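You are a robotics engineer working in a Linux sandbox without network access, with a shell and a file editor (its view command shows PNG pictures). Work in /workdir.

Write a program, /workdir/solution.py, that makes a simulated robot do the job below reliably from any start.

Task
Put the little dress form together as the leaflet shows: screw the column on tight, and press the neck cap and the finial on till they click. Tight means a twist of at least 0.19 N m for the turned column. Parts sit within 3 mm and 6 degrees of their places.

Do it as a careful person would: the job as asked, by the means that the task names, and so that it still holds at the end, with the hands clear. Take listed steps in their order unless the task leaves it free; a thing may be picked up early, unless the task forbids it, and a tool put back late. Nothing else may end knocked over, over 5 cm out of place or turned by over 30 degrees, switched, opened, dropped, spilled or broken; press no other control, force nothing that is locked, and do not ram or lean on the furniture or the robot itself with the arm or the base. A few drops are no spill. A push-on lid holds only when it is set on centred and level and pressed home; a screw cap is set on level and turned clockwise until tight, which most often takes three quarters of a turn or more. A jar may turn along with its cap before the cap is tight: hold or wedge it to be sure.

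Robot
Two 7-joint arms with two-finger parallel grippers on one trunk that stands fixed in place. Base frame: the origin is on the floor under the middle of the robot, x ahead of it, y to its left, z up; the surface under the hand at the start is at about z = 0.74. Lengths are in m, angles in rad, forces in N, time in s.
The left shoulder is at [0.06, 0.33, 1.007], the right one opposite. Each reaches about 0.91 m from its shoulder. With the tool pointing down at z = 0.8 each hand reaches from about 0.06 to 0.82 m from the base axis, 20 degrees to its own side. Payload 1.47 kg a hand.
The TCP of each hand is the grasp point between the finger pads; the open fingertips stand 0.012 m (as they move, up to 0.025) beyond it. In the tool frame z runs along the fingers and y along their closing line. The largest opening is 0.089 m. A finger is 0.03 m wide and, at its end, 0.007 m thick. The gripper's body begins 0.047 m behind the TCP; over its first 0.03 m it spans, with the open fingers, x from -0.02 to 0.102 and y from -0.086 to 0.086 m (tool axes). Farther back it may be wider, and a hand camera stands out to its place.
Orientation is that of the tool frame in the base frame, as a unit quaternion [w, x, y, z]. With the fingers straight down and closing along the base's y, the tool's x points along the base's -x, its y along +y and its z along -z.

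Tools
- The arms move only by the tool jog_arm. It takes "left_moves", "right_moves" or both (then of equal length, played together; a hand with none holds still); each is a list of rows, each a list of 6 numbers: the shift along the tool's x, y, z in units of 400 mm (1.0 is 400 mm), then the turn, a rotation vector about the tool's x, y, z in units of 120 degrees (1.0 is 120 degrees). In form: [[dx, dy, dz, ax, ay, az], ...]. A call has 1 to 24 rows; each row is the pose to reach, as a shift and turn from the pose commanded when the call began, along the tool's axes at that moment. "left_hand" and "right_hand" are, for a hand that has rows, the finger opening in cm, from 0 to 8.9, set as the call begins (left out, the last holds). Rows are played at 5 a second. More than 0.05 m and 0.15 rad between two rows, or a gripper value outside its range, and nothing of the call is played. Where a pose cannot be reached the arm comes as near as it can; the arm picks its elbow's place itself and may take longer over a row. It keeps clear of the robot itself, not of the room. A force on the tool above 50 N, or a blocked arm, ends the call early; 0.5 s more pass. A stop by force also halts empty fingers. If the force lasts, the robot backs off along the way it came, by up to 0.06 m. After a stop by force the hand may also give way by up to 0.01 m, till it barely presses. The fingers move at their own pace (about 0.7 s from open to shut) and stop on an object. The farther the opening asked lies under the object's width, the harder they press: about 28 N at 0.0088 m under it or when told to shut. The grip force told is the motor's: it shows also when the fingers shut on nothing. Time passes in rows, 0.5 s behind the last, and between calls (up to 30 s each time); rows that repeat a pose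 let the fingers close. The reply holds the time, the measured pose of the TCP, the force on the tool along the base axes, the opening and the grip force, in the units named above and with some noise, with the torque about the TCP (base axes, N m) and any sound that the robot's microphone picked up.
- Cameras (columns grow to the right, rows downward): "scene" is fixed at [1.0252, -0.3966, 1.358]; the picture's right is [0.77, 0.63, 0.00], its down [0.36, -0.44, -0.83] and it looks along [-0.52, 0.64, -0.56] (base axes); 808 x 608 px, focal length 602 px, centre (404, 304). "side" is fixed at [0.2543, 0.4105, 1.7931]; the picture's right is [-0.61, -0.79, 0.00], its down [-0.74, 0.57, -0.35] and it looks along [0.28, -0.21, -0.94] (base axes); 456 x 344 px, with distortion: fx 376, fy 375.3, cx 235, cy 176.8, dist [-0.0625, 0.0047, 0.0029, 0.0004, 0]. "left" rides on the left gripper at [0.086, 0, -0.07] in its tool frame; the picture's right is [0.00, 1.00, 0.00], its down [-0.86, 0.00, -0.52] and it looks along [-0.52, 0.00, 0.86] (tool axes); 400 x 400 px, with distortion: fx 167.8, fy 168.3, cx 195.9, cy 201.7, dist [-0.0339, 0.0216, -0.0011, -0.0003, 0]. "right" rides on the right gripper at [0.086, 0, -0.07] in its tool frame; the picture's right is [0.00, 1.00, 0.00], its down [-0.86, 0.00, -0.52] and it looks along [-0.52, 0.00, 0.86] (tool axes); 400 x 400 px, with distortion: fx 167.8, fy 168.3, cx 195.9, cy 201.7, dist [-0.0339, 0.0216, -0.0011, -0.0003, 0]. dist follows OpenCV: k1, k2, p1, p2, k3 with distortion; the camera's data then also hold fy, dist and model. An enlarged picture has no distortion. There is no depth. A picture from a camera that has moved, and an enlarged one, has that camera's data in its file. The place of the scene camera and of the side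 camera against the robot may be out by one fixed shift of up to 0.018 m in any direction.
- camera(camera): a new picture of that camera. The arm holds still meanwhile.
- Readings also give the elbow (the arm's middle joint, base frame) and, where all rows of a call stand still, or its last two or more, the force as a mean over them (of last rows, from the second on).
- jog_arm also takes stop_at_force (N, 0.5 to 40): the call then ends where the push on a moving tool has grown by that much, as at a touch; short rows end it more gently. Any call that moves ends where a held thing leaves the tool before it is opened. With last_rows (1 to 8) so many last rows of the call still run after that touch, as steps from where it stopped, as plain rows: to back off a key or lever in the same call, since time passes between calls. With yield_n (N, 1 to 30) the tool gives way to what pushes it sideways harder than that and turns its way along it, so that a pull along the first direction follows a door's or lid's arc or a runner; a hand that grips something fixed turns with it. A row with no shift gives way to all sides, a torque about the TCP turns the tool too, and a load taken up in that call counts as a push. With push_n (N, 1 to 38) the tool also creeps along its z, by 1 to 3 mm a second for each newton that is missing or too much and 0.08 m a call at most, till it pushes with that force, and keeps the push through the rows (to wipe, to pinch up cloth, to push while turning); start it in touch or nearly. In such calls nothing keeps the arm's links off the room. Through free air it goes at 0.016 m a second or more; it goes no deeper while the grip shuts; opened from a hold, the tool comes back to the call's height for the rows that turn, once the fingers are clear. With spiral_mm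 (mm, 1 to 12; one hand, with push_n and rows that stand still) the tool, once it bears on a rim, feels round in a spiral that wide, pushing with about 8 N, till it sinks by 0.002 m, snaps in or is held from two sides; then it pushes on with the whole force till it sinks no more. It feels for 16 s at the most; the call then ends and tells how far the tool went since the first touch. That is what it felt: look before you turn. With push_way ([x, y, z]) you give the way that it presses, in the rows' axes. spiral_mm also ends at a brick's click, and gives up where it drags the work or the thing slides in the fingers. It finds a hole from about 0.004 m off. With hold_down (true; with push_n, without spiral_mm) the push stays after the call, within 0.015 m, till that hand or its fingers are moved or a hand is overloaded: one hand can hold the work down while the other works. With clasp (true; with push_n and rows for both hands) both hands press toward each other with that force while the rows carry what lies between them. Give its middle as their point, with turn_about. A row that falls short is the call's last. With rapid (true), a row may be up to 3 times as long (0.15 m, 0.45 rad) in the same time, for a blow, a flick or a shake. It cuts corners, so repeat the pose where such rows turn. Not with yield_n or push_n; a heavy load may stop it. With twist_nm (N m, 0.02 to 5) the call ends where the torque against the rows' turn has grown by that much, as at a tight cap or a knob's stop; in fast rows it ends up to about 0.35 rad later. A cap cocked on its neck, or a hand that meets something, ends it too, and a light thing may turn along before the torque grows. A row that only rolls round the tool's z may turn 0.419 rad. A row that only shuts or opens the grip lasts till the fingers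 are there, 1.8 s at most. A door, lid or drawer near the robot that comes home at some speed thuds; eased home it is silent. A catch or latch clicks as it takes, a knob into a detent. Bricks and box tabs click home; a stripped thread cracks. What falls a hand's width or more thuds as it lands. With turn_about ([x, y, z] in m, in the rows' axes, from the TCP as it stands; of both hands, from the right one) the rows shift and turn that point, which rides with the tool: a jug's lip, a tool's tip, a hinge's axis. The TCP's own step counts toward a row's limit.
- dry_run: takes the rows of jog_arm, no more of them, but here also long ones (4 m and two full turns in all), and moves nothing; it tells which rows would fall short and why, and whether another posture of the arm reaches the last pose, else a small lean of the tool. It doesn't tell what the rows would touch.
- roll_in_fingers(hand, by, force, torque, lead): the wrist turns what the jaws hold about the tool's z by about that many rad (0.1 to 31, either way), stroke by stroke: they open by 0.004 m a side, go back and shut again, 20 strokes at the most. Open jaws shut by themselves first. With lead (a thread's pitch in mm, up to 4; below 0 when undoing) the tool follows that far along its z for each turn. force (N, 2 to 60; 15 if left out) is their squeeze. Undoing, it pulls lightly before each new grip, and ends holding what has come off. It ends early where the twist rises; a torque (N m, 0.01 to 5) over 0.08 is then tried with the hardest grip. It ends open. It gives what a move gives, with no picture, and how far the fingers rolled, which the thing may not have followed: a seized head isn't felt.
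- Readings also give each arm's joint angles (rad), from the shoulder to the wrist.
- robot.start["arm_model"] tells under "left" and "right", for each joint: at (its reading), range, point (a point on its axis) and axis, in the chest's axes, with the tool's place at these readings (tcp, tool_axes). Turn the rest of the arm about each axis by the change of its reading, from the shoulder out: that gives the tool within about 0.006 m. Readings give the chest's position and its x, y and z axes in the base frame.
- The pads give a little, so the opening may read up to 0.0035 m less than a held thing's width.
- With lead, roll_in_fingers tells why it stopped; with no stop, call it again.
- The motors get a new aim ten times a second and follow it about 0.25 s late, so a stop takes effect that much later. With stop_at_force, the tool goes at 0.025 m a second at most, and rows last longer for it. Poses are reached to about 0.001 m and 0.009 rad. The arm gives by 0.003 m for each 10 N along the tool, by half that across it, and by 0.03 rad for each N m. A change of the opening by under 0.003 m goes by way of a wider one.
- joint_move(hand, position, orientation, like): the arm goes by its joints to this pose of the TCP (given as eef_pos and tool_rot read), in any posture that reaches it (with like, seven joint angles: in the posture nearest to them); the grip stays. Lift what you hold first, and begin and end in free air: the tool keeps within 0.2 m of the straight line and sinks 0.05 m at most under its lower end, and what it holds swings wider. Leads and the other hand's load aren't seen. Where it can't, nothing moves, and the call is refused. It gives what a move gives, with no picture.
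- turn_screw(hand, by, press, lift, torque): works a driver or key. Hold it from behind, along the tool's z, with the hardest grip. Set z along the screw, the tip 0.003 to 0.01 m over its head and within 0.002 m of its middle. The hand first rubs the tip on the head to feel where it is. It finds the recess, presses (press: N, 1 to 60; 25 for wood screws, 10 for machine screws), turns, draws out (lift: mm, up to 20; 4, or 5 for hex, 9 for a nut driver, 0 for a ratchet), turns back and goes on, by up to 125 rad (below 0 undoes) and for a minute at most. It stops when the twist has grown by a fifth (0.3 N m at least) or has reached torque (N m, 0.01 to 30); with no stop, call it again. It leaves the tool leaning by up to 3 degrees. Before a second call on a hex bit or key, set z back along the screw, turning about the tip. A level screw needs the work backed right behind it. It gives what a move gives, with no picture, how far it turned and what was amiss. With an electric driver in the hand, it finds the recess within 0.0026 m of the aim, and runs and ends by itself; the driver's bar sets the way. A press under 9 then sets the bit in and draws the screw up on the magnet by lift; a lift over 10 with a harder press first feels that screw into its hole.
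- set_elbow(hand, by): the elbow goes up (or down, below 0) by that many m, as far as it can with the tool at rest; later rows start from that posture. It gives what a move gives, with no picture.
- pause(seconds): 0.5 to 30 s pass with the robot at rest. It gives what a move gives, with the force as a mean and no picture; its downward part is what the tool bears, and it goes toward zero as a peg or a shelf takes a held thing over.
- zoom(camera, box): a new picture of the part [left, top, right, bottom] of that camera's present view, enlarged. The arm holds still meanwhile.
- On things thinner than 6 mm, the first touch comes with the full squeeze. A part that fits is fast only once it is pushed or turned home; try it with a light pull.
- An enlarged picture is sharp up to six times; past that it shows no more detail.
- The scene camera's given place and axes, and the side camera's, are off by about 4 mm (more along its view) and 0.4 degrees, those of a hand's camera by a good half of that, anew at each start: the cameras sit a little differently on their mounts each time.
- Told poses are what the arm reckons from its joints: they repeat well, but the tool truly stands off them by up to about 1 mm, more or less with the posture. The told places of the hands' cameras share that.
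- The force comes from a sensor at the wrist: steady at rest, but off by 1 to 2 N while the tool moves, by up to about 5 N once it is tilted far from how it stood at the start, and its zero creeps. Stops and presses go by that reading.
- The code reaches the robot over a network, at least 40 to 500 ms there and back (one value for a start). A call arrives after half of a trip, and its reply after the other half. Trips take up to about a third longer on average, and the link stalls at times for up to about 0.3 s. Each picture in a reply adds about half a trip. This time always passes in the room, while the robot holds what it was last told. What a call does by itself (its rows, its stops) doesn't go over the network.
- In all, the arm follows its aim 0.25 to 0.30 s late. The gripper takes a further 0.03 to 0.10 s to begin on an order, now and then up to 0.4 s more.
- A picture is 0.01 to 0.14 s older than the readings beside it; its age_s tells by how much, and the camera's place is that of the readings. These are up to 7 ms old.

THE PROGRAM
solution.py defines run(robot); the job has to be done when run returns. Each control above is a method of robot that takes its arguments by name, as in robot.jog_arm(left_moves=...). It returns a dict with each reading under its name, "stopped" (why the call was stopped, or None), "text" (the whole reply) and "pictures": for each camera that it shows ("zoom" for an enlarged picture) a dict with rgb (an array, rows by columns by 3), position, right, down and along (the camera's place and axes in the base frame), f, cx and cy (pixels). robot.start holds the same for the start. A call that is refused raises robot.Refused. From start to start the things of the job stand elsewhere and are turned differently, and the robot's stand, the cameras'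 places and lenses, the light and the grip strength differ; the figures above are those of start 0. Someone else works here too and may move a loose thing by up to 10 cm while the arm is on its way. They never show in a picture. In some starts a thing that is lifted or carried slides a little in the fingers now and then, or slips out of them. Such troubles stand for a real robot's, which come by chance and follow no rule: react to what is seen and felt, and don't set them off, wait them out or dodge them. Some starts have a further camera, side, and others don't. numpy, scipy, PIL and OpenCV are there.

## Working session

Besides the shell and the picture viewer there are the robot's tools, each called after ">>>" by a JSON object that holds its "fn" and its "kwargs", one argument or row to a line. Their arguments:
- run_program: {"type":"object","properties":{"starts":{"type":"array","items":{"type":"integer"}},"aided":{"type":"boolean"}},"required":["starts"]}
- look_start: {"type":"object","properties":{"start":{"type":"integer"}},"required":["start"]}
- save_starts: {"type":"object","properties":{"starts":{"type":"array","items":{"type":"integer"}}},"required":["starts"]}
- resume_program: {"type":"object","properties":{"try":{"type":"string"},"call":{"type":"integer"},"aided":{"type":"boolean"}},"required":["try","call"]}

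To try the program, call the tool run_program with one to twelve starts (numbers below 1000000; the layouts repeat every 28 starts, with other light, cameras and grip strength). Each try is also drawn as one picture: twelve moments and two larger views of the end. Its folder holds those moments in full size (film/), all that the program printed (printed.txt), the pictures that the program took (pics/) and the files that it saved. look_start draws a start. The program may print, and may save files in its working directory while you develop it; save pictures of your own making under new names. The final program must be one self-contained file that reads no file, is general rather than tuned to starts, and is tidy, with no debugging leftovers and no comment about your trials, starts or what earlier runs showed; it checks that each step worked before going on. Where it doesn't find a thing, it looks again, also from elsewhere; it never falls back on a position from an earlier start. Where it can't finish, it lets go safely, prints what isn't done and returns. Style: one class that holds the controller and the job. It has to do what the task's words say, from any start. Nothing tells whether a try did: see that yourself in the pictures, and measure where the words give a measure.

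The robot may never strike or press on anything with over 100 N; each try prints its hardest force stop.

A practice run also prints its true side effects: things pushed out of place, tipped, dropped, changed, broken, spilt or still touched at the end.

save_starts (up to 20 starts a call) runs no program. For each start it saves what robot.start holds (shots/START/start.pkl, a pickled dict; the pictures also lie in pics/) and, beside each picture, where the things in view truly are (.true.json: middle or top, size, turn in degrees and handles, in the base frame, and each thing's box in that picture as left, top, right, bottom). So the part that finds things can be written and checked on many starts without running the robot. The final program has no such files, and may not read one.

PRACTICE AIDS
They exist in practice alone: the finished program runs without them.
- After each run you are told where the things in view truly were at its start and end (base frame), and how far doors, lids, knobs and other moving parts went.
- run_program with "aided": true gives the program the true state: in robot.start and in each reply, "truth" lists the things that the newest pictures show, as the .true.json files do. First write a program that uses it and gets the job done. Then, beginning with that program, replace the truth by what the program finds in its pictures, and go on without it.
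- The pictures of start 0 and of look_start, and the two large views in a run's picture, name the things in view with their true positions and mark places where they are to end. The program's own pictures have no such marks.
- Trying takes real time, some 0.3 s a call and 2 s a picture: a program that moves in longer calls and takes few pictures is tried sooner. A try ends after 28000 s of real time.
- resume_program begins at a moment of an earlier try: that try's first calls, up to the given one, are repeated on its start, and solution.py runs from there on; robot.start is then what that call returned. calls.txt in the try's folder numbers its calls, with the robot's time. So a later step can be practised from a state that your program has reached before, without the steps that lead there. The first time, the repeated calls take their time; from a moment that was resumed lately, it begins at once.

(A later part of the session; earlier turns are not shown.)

View /workdir/tmp/m.png

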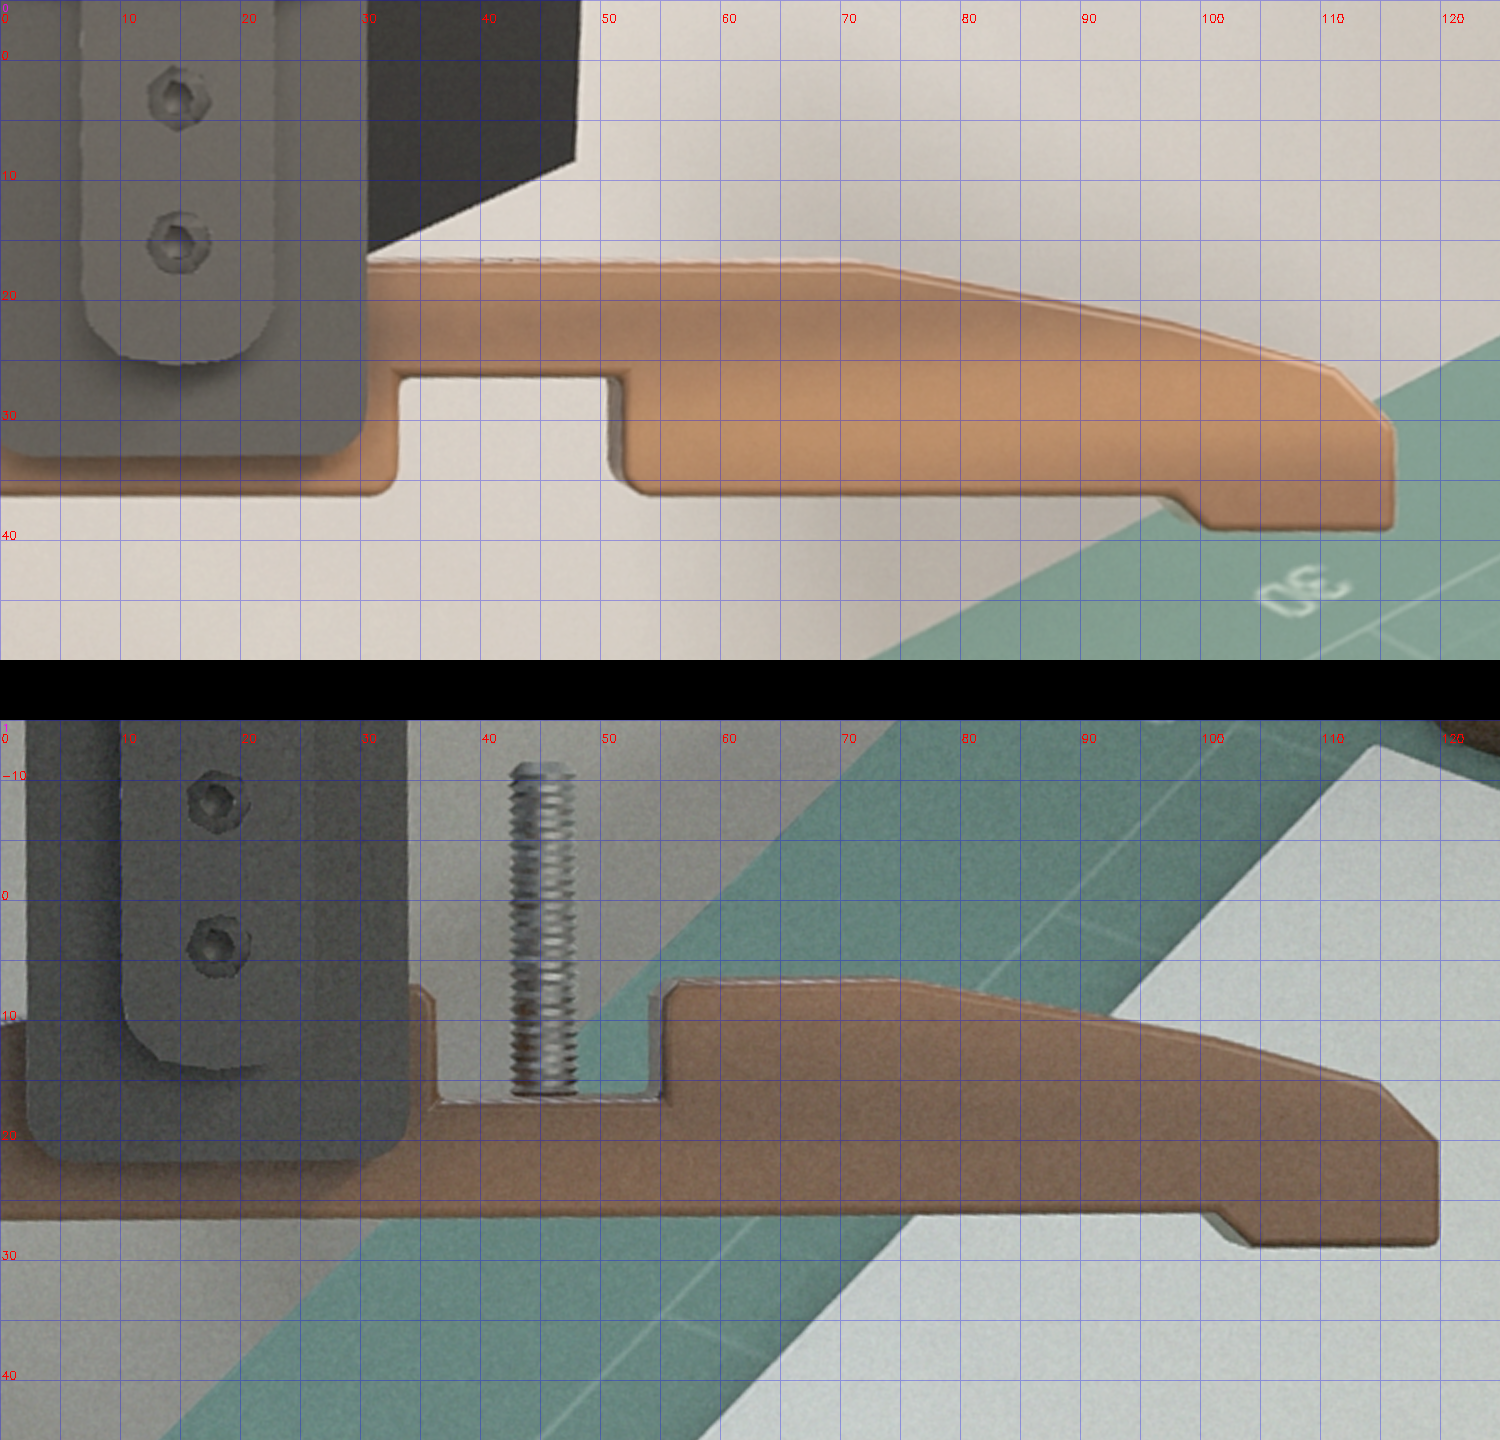

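View /workdir/tmp/m2.png

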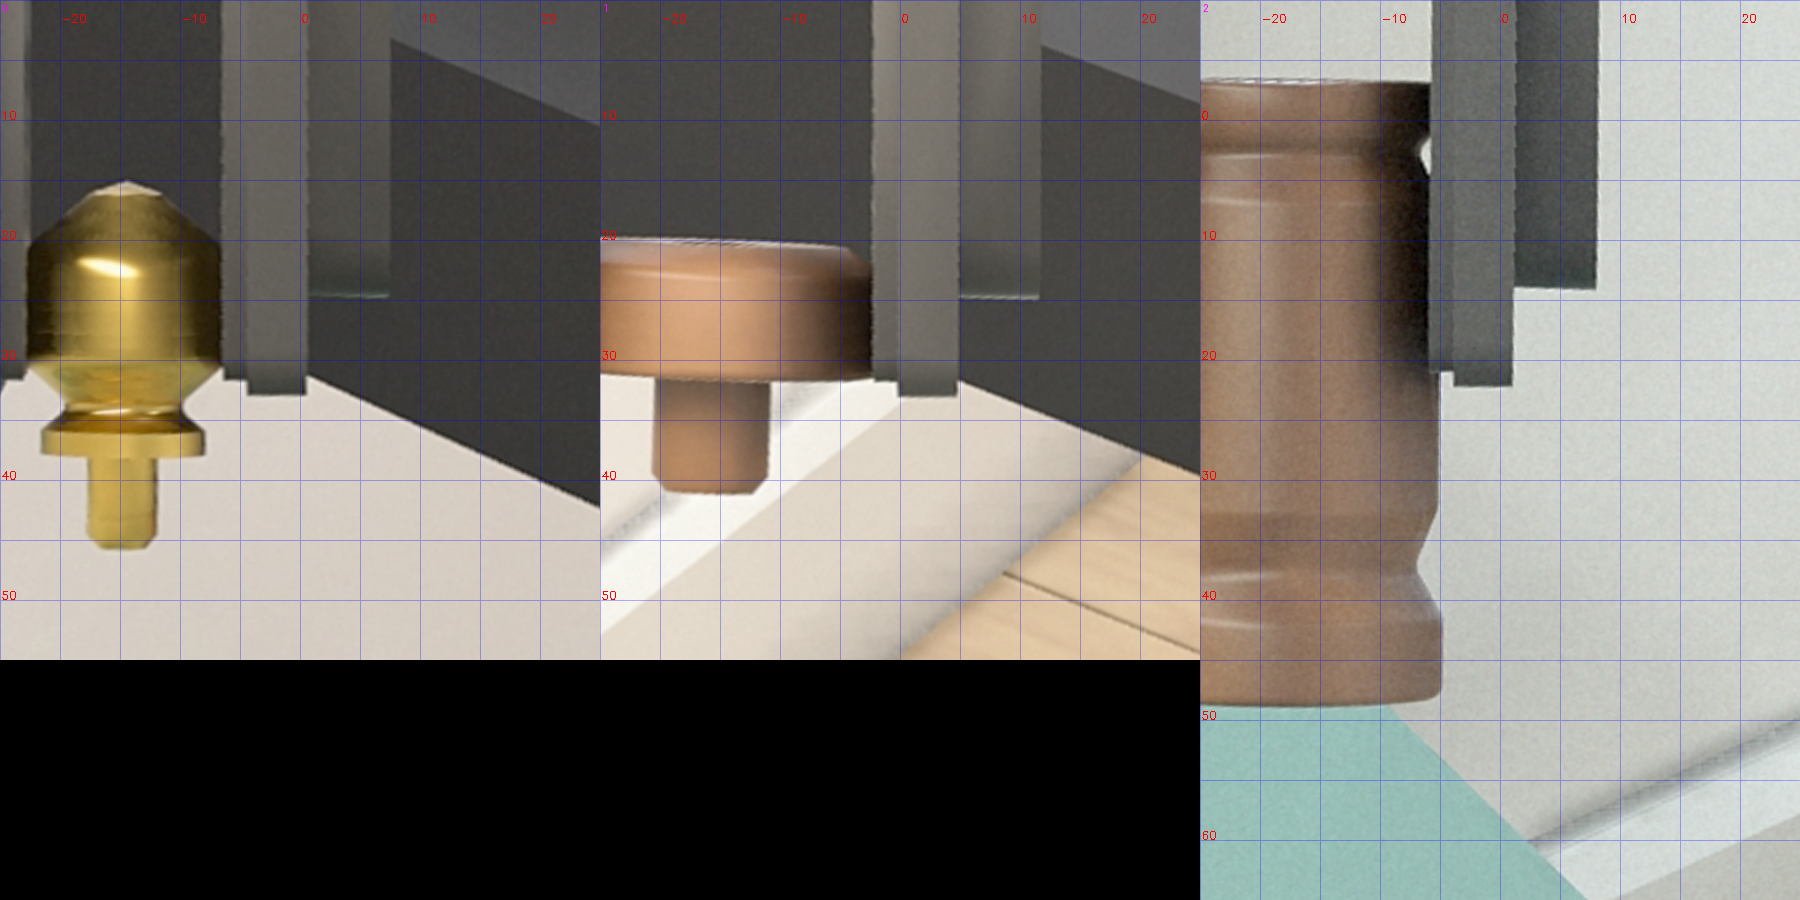

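View /workdir/tmp/m3.png

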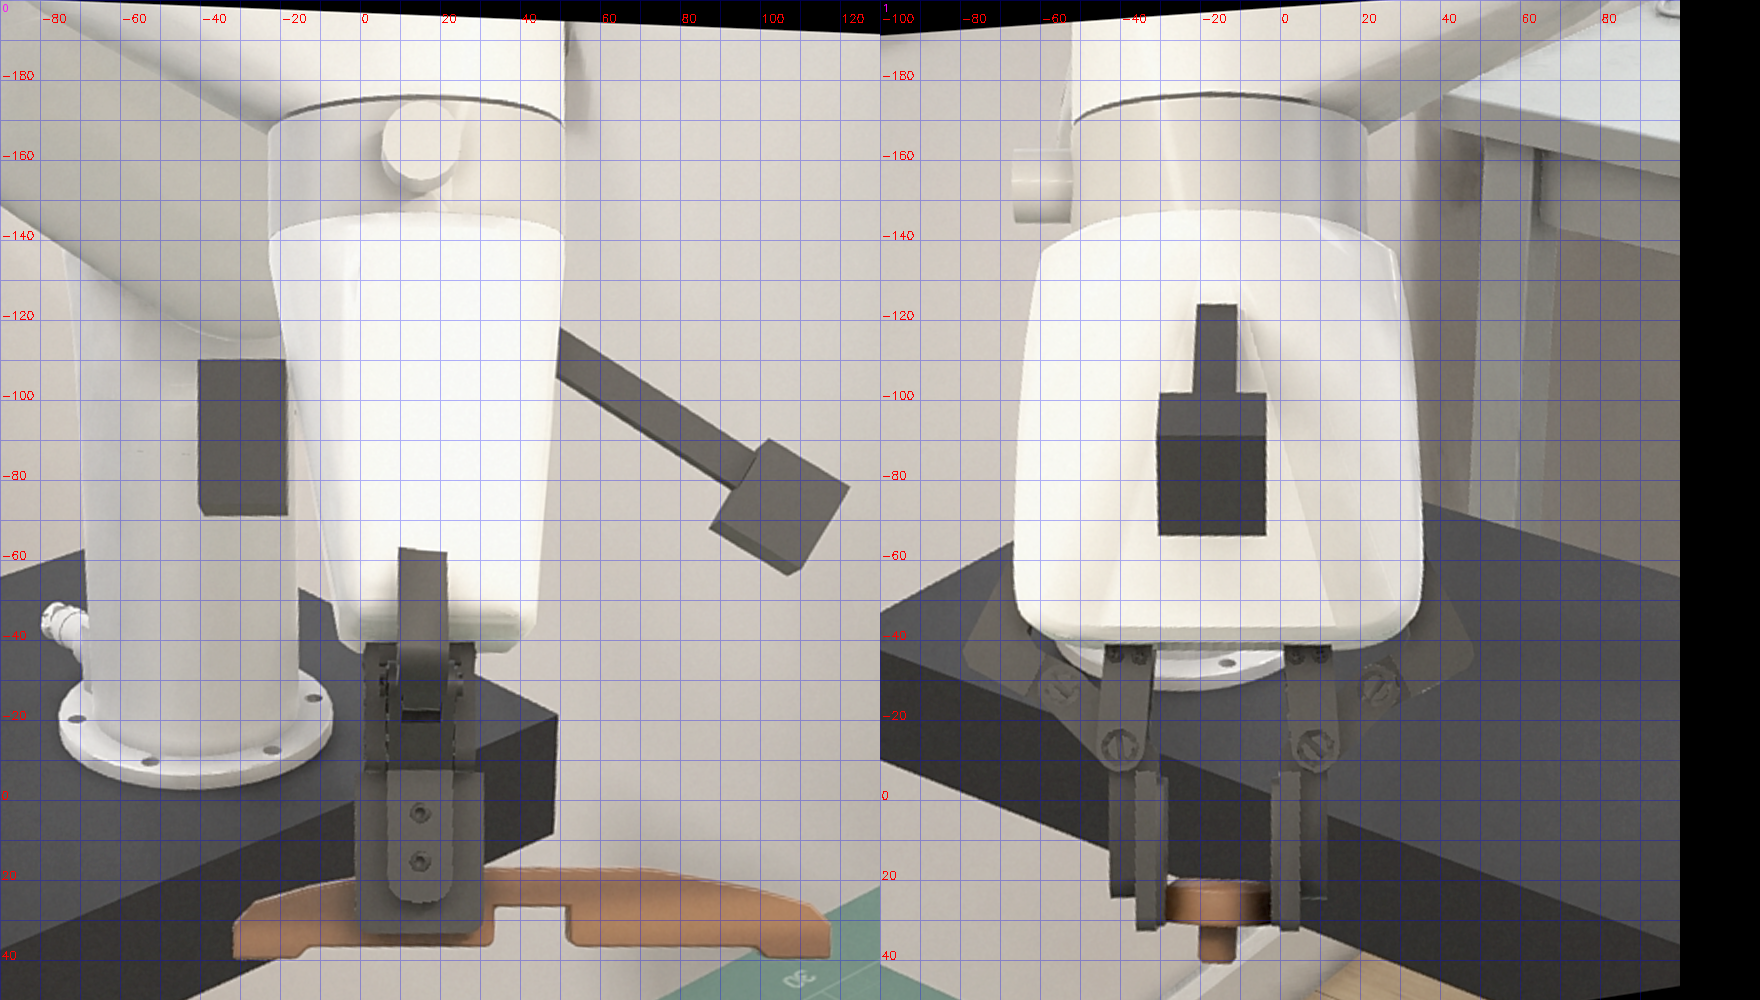

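```bash
cd /workdir && ls && cat lib.py && cat exp1.py && cat solution.py && cat tab.py pk.py mont.py
```

```text
__pycache__
exp1.py
lib.py
mont.py
pics
pk.py
rect.py
runs
shots
solution.py
start0
tab.py
tmp
import numpy as np, pickle, time, json
from scipy.spatial.transform import Rotation as Rot
SH={'left':np.array([.06,.33,1.007]),'right':np.array([.06,-.33,1.007])}
def rv(v): return Rot.from_rotvec(v).as_matrix()
def logr(R): return Rot.from_matrix(R).as_rotvec()
def wrap(a): return (a+np.pi)%(2*np.pi)-np.pi
def down(psi,tilt=0.):
    c,s=np.cos(psi),np.sin(psi)
    R=np.array([[c,s,0],[s,-c,0],[0,0,-1.]])
    return R@rv([0,tilt,0])   # tilt>0: fingers lean toward the camera side
def split(R):
    z=R[:,2]; ax=np.cross([0,0,-1.],z); n=np.linalg.norm(ax)
    t=ax/n*np.arctan2(n,-z[2]) if n>1e-9 else np.zeros(3)
    x=(rv(-t)@R)[:,0]
    return np.arctan2(x[1],x[0]),t
def tip(w): return 0.012+0.055*np.cos(np.arcsin((w/2-0.00894)/0.055))-0.04204
class Dev:
    def __init__(s,robot):
        s.robot=robot; s.st={}; s.upd(robot.start); s.n=0; s.log=[]; s.base=robot.start
    def upd(s,r):
        for k,v in r.items():
            if k not in('pictures','text'): s.st[k]=v
        return r
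    def call(s,name,show=False,**k):
        t=time.time(); r=s.upd(getattr(s.robot,name)(**k)); s.n+=1
        if show or r.get('stopped'):
            h=k.get('hand') or next((a[:-6] for a in k if a.endswith('_moves')),getattr(s,'h',''))
            o={'left':'right_','right':'left_','':'zzz'}[h]
            L=[l.replace(h+'_','').replace(' ','') if l.startswith(h+'_') else l[:150] for l in r['text'].split('\n') if not any(x in l for x in('joint ang','elbow','chest','allow a turn','tool_rot')) and not l.startswith(o)]
            print(f'#{s.n}',name,h,{a:b for a,b in k.items() if 'moves' not in a},'|',' '.join(L))
        return r
    def pose(s,h):
        q=s.st[h+'_tool_rot']; return np.array(s.st[h+'_eef_pos']),Rot.from_quat([q[1],q[2],q[3],q[0]]).as_matrix()
    def az(s,h,p): d=p-SH[h]; return np.arctan2(d[1],d[0])
    def rel(s,h):
        p,R=s.pose(h); psi,_=split(R); r=wrap(psi-s.az(h,p))
        q7=s.st[h+'_joint angles'][6]*(-1 if h=='right' else 1)
        return r+2*np.pi*np.round((q7-r)/(2*np.pi))
    def path(s,h,way,step=0.045):
        p0,R0=s.pose(h); psi0=s.az(h,p0)+s.rel(h); t0=split(R0)[1]; out=[]
        for p,R in way:
            p=np.array(p,float); psi,t=split(R); psi=s.az(h,p)+wrap(psi-s.az(h,p))
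            if abs(wrap(psi-psi0))<0.3: psi=psi0+wrap(psi-psi0)
            n=int(np.ceil(max(np.linalg.norm(p-p0)/step,(abs(psi-psi0)+np.linalg.norm(t-t0))/0.14,1e-6)))
            for i in range(1,n+1):
                a=i/n; out.append((p0+(p-p0)*a,rv(t0+(t-t0)*a)@down(psi0+(psi-psi0)*a)))
            p0,psi0,t0=p,psi,t
        return out
    def play(s,h,poses,w=None,show=False,**k):
        for i in range(0,len(poses),20):
            p0,R0=s.pose(h)
            ch=poses[i:i+20]
            rows=[list(map(float,np.r_[R0.T@(p-p0)/0.4,logr(R0.T@R)/(2*np.pi/3)])) for p,R in ch]
            a={h+'_moves':rows}
            if w is not None and i==0: a[h+'_hand']=w*100
            r=s.call('jog_arm',show=show,**a,**k)
            if r['stopped']: break
        return r
    def go(s,h,*way,w=None,step=0.045,**k):
        return s.play(h,s.path(h,way,step),w=w,**k)
    def travel(s,h,p,R,z=0.99,w=None):
        p0,R0=s.pose(h); p=np.array(p,float); z=max(z,p[2])
        way=[]
        if p0[2]<z-0.002: way.append((np.r_[p0[:2],z],R0))
        way.append((np.r_[p[:2],z],R))
        if p[2]<z-0.002: way.append((p,R))
        return s.go(h,*way,w=w)
    def fine(s,h,p,R):
        for _ in range(2):
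            r=s.go(h,(p,R))
            if np.linalg.norm(s.pose(h)[0]-p)<0.0003: break
        return r
    def grip(s,h,w,show=True):
        return s.call('jog_arm',show=show,**{h+'_moves':[[0]*6],h+'_hand':w*100})
    def keep(s,tag,cam,pic):
        d=dict(pic); d['tag']=tag; d['cam']=cam; d['call']=s.n
        d['st']={k:v for k,v in s.st.items() if k.startswith(('left_','right_','truth')) or k=='t'}
        s.log.append(d); pickle.dump(d,open(f'v{s.n:03d}_{tag}.pkl','wb')); return d
    def cam(s,c,tag='c'):
        d=s.keep(tag,c,s.call('camera',camera=c)['pictures'][c]); return d
    def campose(s,c):
        P=s.base['pictures'][c]
        A=np.c_[P['right'],P['down'],P['along']]
        if c in SH:
            st=s.base; q=st[c+'_tool_rot']; R0=Rot.from_quat([q[1],q[2],q[3],q[0]]).as_matrix(); p0=np.array(st[c+'_eef_pos'])
            p,R=s.pose(c); return p+R@R0.T@(P['position']-p0),R@R0.T@A,P
        return np.array(P['position']),A,P
    def zoom(s,c,X,rad,tag='z'):
        o,A,P=s.campose(c); v=A.T@(np.array(X)-o); u=v[:2]/v[2]; r2=u@u
        k=P.get('dist',[0,0]); px=u*(1+k[0]*r2+k[1]*r2*r2)*P['f']+[P['cx'],P['cy']]
        H,W=P['rgb'].shape[:2]; hw=min(max(rad*P['f']/v[2],H/12),H/2-1); px=np.clip(px,hw,[W-hw,H-hw])
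        box=[int(round(a)) for a in (px[0]-hw,px[1]-hw,px[0]+hw,px[1]+hw)]
        return s.keep(tag,c,s.call('zoom',camera=c,box=box)['pictures']['zoom'])
    def setbase(s):
        if not s.robot.start.get('pictures'): pass
    def truth(s,name):
        return next(t for t in s.T if t['name']==name)
import sys; sys.path.insert(0,'/workdir')
from lib import *
Z=0.74
# name: (grip width, fingertip height above the part's bottom, height, seat z, mouth z)
PART={'studded foot':(0.018,0.008,0.042,0,0),'cross foot':(0.018,0.008,0.023,0,0.030),'brass rosette':(0.032,0.002,0.009,0.0225,0.042),
'turned column':(0.026,0.026,0.052,0.0315,0.042),'steel pole':(0.010,0.067,0.092,0.05,0.084),'brass sleeve':(0.018,0.004,0.022,0.084,0.16),
'linen torso':(0.022,0.139,0.15,0.1055,0.155),'neck cap':(0.028,0.0095,0.021,0.2465,0.2555),'brass finial':(0.018,0.014,0.030,0.2595,0.2675)}
class E(Dev):
    def hz(s,h,p):
        d=np.linalg.norm((p-SH[h])[:2]); return min(1.10,0.76+np.sqrt(0.635**2-(d-0.076)**2))
    def see(s):
        r=s.call('camera',camera='scene'); s.merge(r)
    def merge(s,r):
        for t in r.get('truth',[]): s.K[t['name']]=t
    def tr(s,*names):
        s.see()
        for n in names: print('   truth',n,s.K[n]['centre'],s.K[n]['foot_top_z'],s.K[n]['yaw'],s.K[n]['tilt'])
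    def park(s,h):
        sg=1 if h=='left' else -1; p=np.array([0.33,0.40*sg,1.10])
        s.travel(h,p,down(s.az(h,p)),z=1.10)
    def pick(s,n,h=None):
        t=s.K[n]; c=np.array(t['centre']); W,g,H,_,_=PART[n]
        h=h or min(SH,key=lambda h:np.linalg.norm((c-SH[h])[:2]))
        o='left' if h=='right' else 'right'
        if abs(s.pose(o)[0][1])<0.38 or s.pose(o)[0][0]>0.4: s.park(o)
        az=s.az(h,c); psi=az+(1.57 if c[0]>0.66 and h=='left' else 0); off=0
        if 'foot' in n or 'torso' in n:
            psi=az+wrap(2*(np.radians(t['yaw'])-az))/2
            if 'foot' in n: off=0.028
        z0=t['foot_top_z'][0]; R=down(psi); p=np.r_[c[:2],z0+g+tip(W)]-off*R[:,0]
        tag=n.split()[0][:3]+n.split()[1][:3]
        s.travel(h,p+[0,0,0.06],R,z=s.hz(h,p),w=W+0.02); s.fine(h,p+[0,0,0.06],R)
        s.zoom(h,c,max(t['size'])*0.6+0.005,tag+'_pre')
        s.go(h,(p+[0,0,0.01],R)); s.fine(h,p,R)
        s.zoom(h,c,max(t['size'])*0.6+0.005,tag+'_at')
        s.grip(h,0); 
        s.zoom(h,c,max(t['size'])*0.6+0.005,tag+'_shut')
        p,R=s.pose(h); s.held=(R.T@(np.r_[c[:2],z0]-p)); s.psi=psi; s.tag=tag; s.h=h; s.n_=n
        s.go(h,(p+[0,0,0.07],R),show=True)
        s.zoom(h,c+[0,0,0.07],max(t['size'])*0.6+0.005,tag+'_up')
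        s.zoom('scene',c+[0,0,0.07],max(t['size'])*0.6+0.01,tag+'_sc')
        return h
    def over(s,z,psi=None):
        h=s.h; R=down(s.az(h,s.site) if psi is None else psi); p=np.r_[s.site[:2],Z+z]-R@s.held
        p0,R0=s.pose(h); a=p+[0,0,0.025]; m=p0+(a-p0)*0.5; m[2]=a[2]; s.go(h,(m,R),(a,R))
        if s.st[h+'_grip_width']<0.003: s.tr(s.n_); raise SystemExit
        r=0.03 if 'foot' not in s.n_ and 'torso' not in s.n_ else 0.07
        s.zoom(h,np.r_[s.site[:2],Z+z+0.012],r,s.tag+'_hov')
        s.fine(h,p,R)
        s.zoom(h,np.r_[s.site[:2],Z+z],r,s.tag+'_low'); s.zoom('scene',np.r_[s.site[:2],Z+z],r,s.tag+'_lowsc')
        return p,R
    def bottom(s):
        p,R=s.pose(s.h); b=p+R@s.held; print('   bottom at',np.round((b-np.r_[s.site[:2],Z])*1000,1)); return b[2]-Z
    def lower(s,z,f=4):
        p,R=s.pose(s.h); b=(p+R@s.held)[2]-Z
        s.go(s.h,(p+[0,0,z-b],R),step=0.005,stop_at_force=f,show=True); return s.bottom()
    def still(s,n=3,**k):
        s.call('jog_arm',show=True,**{s.h+'_moves':[[0]*6]*n},**k); return s.bottom()
    def release(s):
        h=s.h; s.grip(h,PART[s.n_][0]+0.016,show=False); p,R=s.pose(h)
        s.go(h,(np.r_[p[:2],max(p[2]+0.08,0.95)],R))
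        s.tr(s.n_,'studded foot')
        s.zoom('scene',s.K[s.n_]['centre'],0.05,s.tag+'_done')
        s.site=np.array(s.K['studded foot']['centre'])
    def put(s,n,psi=None):
        W,g,H,seat,mouth=PART[n]
        s.over(mouth+0.005,psi); b=s.lower(seat-0.002)
        if b>seat+0.004:
            b=s.still(push_n=8,spiral_mm=4)
            if b>seat+0.004: b=s.lower(seat-0.002)
def run(robot):
    d=E(robot); d.K={}; d.merge(robot.start); pickle.dump(robot.start,open('start.pkl','wb'))
    c=np.array(d.K['studded foot']['centre']); yaw=np.radians(d.K['studded foot']['yaw'])
    d.site=c
    if c[0]<0.5: d.site=np.array([0.52,-0.06,Z]); yaw=np.radians(45)
    h=d.pick('studded foot'); az=d.az(h,d.site); d.put('studded foot',az+wrap(2*(yaw-az))/2); d.release()
    yaw=np.radians(d.K['studded foot']['yaw'])
    h=d.pick('cross foot'); az=d.az(h,d.site); d.put('cross foot',az+wrap(2*(yaw+np.pi/2-az))/2); d.release()
    h=d.pick('brass rosette'); d.put('brass rosette'); d.release()
    h=d.pick('turned column'); d.put('turned column')
    print('END',d.n)
import sys; sys.path.insert(0,'/workdir')
from exp1 import *
def run(robot):
    d=E(robot); d.K={}; d.merge(robot.start); pickle.dump(robot.start,open('start.pkl','wb'))
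    cam=np.array(robot.start['pictures']['scene']['position'])
    names=['cross foot','brass finial','neck cap','linen torso'] if cam[0]>1 else ['studded foot','turned column','brass sleeve','brass rosette','steel pole']
    for n in names:
        h=d.pick(n); home,Rh=d.pose(h)
        p=np.array([0.54,-0.05 if h=='right' else 0.03,1.0])
        m=(home+p)/2; m[2]=1.0; d.go(h,(m,Rh),(p,Rh))
        v=cam-p; a=np.arctan2(v[1],v[0]); el=np.arctan2(v[2],np.hypot(v[0],v[1])); ax=np.array([np.sin(a),-np.cos(a),0])
        for k,(psi,t) in enumerate([(a,el),(a+np.pi/2,el),(a+np.pi/2,el+0.5)]):
            if k==0 and 'foot' in n: continue
            if k==1 and not ('foot' in n or 'torso' in n): continue
            if k==2 and not ('foot' in n or 'torso' in n): psi=a
            R=rv(ax*t)@down(psi); d.go(h,(p,R)); d.fine(h,p,R)
            c=p+R@(d.held-[0,0,PART[n][2]/2]); big='foot' in n or 'torso' in n
            d.zoom('scene',c,0.085 if big else 0.03,d.tag+f'_side{k}')
            if 'foot' in n and k==1:
                for sg in (-1,1): d.zoom('scene',c+sg*0.035*R[:,0],0.04,d.tag+f'_half')
            if k<2 and n in('cross foot','neck cap'): d.zoom('scene',p-R[:,2]*0.07,0.13,'hand')
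            print(n,k,d.st[h+'_grip_width'],d.st[h+'_joint angles'])
        d.go(h,(p,Rh),(m,Rh),(home,Rh),(home-[0,0,0.06],Rh)); d.fine(h,home-[0,0,0.06],Rh)
        if n!='steel pole':
            d.go(h,(home-[0,0,0.072],Rh),step=0.005,stop_at_force=3)
            d.grip(h,PART[n][0]+0.02,show=False); d.go(h,(home,Rh))
import json,glob,pickle,sys
for s in map(int,sys.argv[1:]):
    T={}
    for f in glob.glob(f'shots/{s}/pics/*.true.json'):
        for t in json.load(open(f))['things']: T[t['name']]=t
    st=pickle.load(open(f'shots/{s}/start.pkl','rb'))
    print('==',s,list(st['pictures']),st['left_eef_pos'],st['right_eef_pos'],st['chest position'], st['pictures']['scene']['position'], st['pictures']['right']['f'], st['pictures']['right']['rgb'].shape)
    print('   '+' | '.join(f"{n.split()[-1] if 'foot' not in n and 'board' not in n else n.split()[0]+n.split()[-1][0]} {t['centre'][0]:.3f} {t['centre'][1]:.3f} {t['foot_top_z'][0]:.3f} y{t['yaw']:.0f}"+(f" T{t['tilt']}" if t['tilt'] else '') for n,t in T.items()))
import sys,glob,pickle
from mont import mont
out,cols,size=sys.argv[1],int(sys.argv[2]),int(sys.argv[3])
import cv2
fs=sys.argv[4:]
ims=[]
for f in fs:
    im=pickle.load(open(f,'rb'))['rgb']; h,w=im.shape[:2]
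    if w>h: im=im[:,(w-h)//2:(w+h)//2]
    ims.append(cv2.resize(im,(size,size),interpolation=cv2.INTER_AREA if size<h else cv2.INTER_CUBIC))
mont(ims,out,cols,1.0,[f.split('/')[-1][:-4] for f in fs])
import sys
from PIL import Image, ImageDraw
def mont(files, out, cols, scale=1.0, labels=None):
    ims=[Image.open(f).convert('RGB') if isinstance(f,str) else Image.fromarray(f) for f in files]
    ims=[i.resize((int(i.width*scale),int(i.height*scale)),Image.LANCZOS) for i in ims]
    w=max(i.width for i in ims); h=max(i.height for i in ims)
    rows=(len(ims)+cols-1)//cols
    M=Image.new('RGB',(w*cols,h*rows))
    d=ImageDraw.Draw(M)
    for k,i in enumerate(ims):
        M.paste(i,((k%cols)*w,(k//cols)*h))
        lab=labels[k] if labels else (files[k][-32:] if isinstance(files[k],str) else str(k))
        d.text(((k%cols)*w+3,(k//cols)*h+2),lab,fill=(255,0,255))
    M.save(out)
if __name__=='__main__':
    mont(sys.argv[4:],sys.argv[1],int(sys.argv[2]),float(sys.argv[3]))
```

```bash
cd /workdir && ls runs shots shots/0 shots/0/pics && cat shots/0/pics/000_scene.true.json | head -c 5000; cat shots/0/pics/000_right.json
```

```text
runs:
001_start0
003_start8
004_start1
005_start1
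005_start4
006_start11
006_start3
007_start11
008_start11
009_start11
010_start0
010_start13

shots:
0
1
10
11
12
13
2
3
4
5
6
7
8
9

shots/0:
pics
start.pkl

shots/0/pics:
000_left.json
000_left.png
000_left.true.json
000_right.json
000_right.png
000_right.true.json
000_scene.json
000_scene.png
000_scene.true.json
000_side.json
000_side.png
000_side.true.json
{"time_s": 0.0, "things": [{"name": "studded foot", "centre": [0.681, 0.013, 0.761], "size": [0.15, 0.018, 0.042], "yaw": 43.0, "tilt": 0, "foot_top_z": [0.74, 0.781], "box": [353, 442, 467, 472]}, {"name": "cross foot", "centre": [0.438, 0.033, 0.751], "size": [0.15, 0.018, 0.023], "yaw": -139.0, "tilt": 0, "foot_top_z": [0.74, 0.763], "box": [247, 365, 345, 385]}, {"name": "brass rosette", "centre": [0.65, 0.372, 0.751], "size": [0.032, 0.032, 0.009], "yaw": -21.0, "tilt": 26, "foot_top_z": [0.737, 0.765], "box": [516, 318, 535, 334]}, {"name": "steel pole", "centre": [0.609, 0.341, 0.794], "size": [0.01, 0.01, 0.092], "yaw": -92.0, "tilt": 0, "foot_top_z": [0.748, 0.84], "box": [494, 281, 503, 319]}, {"name": "brass sleeve", "centre": [0.473, 0.124, 0.751], "size": [0.018, 0.018, 0.022], "yaw": 74.0, "tilt": 0, "foot_top_z": [0.74, 0.762], "box": [347, 347, 359, 364]}, {"name": "linen torso", "centre": [0.596, -0.116, 0.823], "size": [0.077, 0.059, 0.15], "yaw": 106.0, "tilt": 0, "foot_top_z": [0.748, 0.898], "box": [256, 394, 317, 514]}, {"name": "turned column", "centre": [0.487, 0.436, 0.766], "size": [0.027, 0.027, 0.052], "yaw": 79.0, "tilt": 0, "foot_top_z": [0.74, 0.792], "box": [461, 258, 477, 288]}, {"name": "neck cap", "centre": [0.717, -0.109, 0.75], "size": [0.028, 0.028, 0.021], "yaw": -139.0, "tilt": 0, "foot_top_z": [0.74, 0.761], "box": [355, 522, 379, 548]}, {"name": "brass finial", "centre": [0.526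, 0.024, 0.755], "size": [0.018, 0.018, 0.03], "yaw": 125.0, "tilt": 0, "foot_top_z": [0.74, 0.771], "box": [325, 391, 338, 409]}, {"name": "torso board", "centre": [0.538, -0.186, 0.75], "size": [0.18, 0.14, 0.02], "yaw": -106.0, "tilt": 0, "foot_top_z": [0.74, 0.76], "box": [130, 439, 310, 586]}, {"name": "stand parts board", "centre": [0.544, 0.277, 0.755], "size": [0.2, 0.2, 0.03], "yaw": -92.0, "tilt": 0, "foot_top_z": [0.74, 0.77], "box": [362, 286, 522, 388]}]}{"position": [0.3761, -0.0211, 1.1004], "right": [0.0004, 1.0, -0.0002], "down": [0.8558, -0.0003, 0.5173], "along": [0.5173, -0.0003, -0.8558], "f": 167.8, "cx": 195.9, "cy": 201.7, "fy": 168.3, "dist": [-0.0339, 0.0216, -0.0011, -0.0003, 0], "model": "radial", "age_s": 0.109}
```

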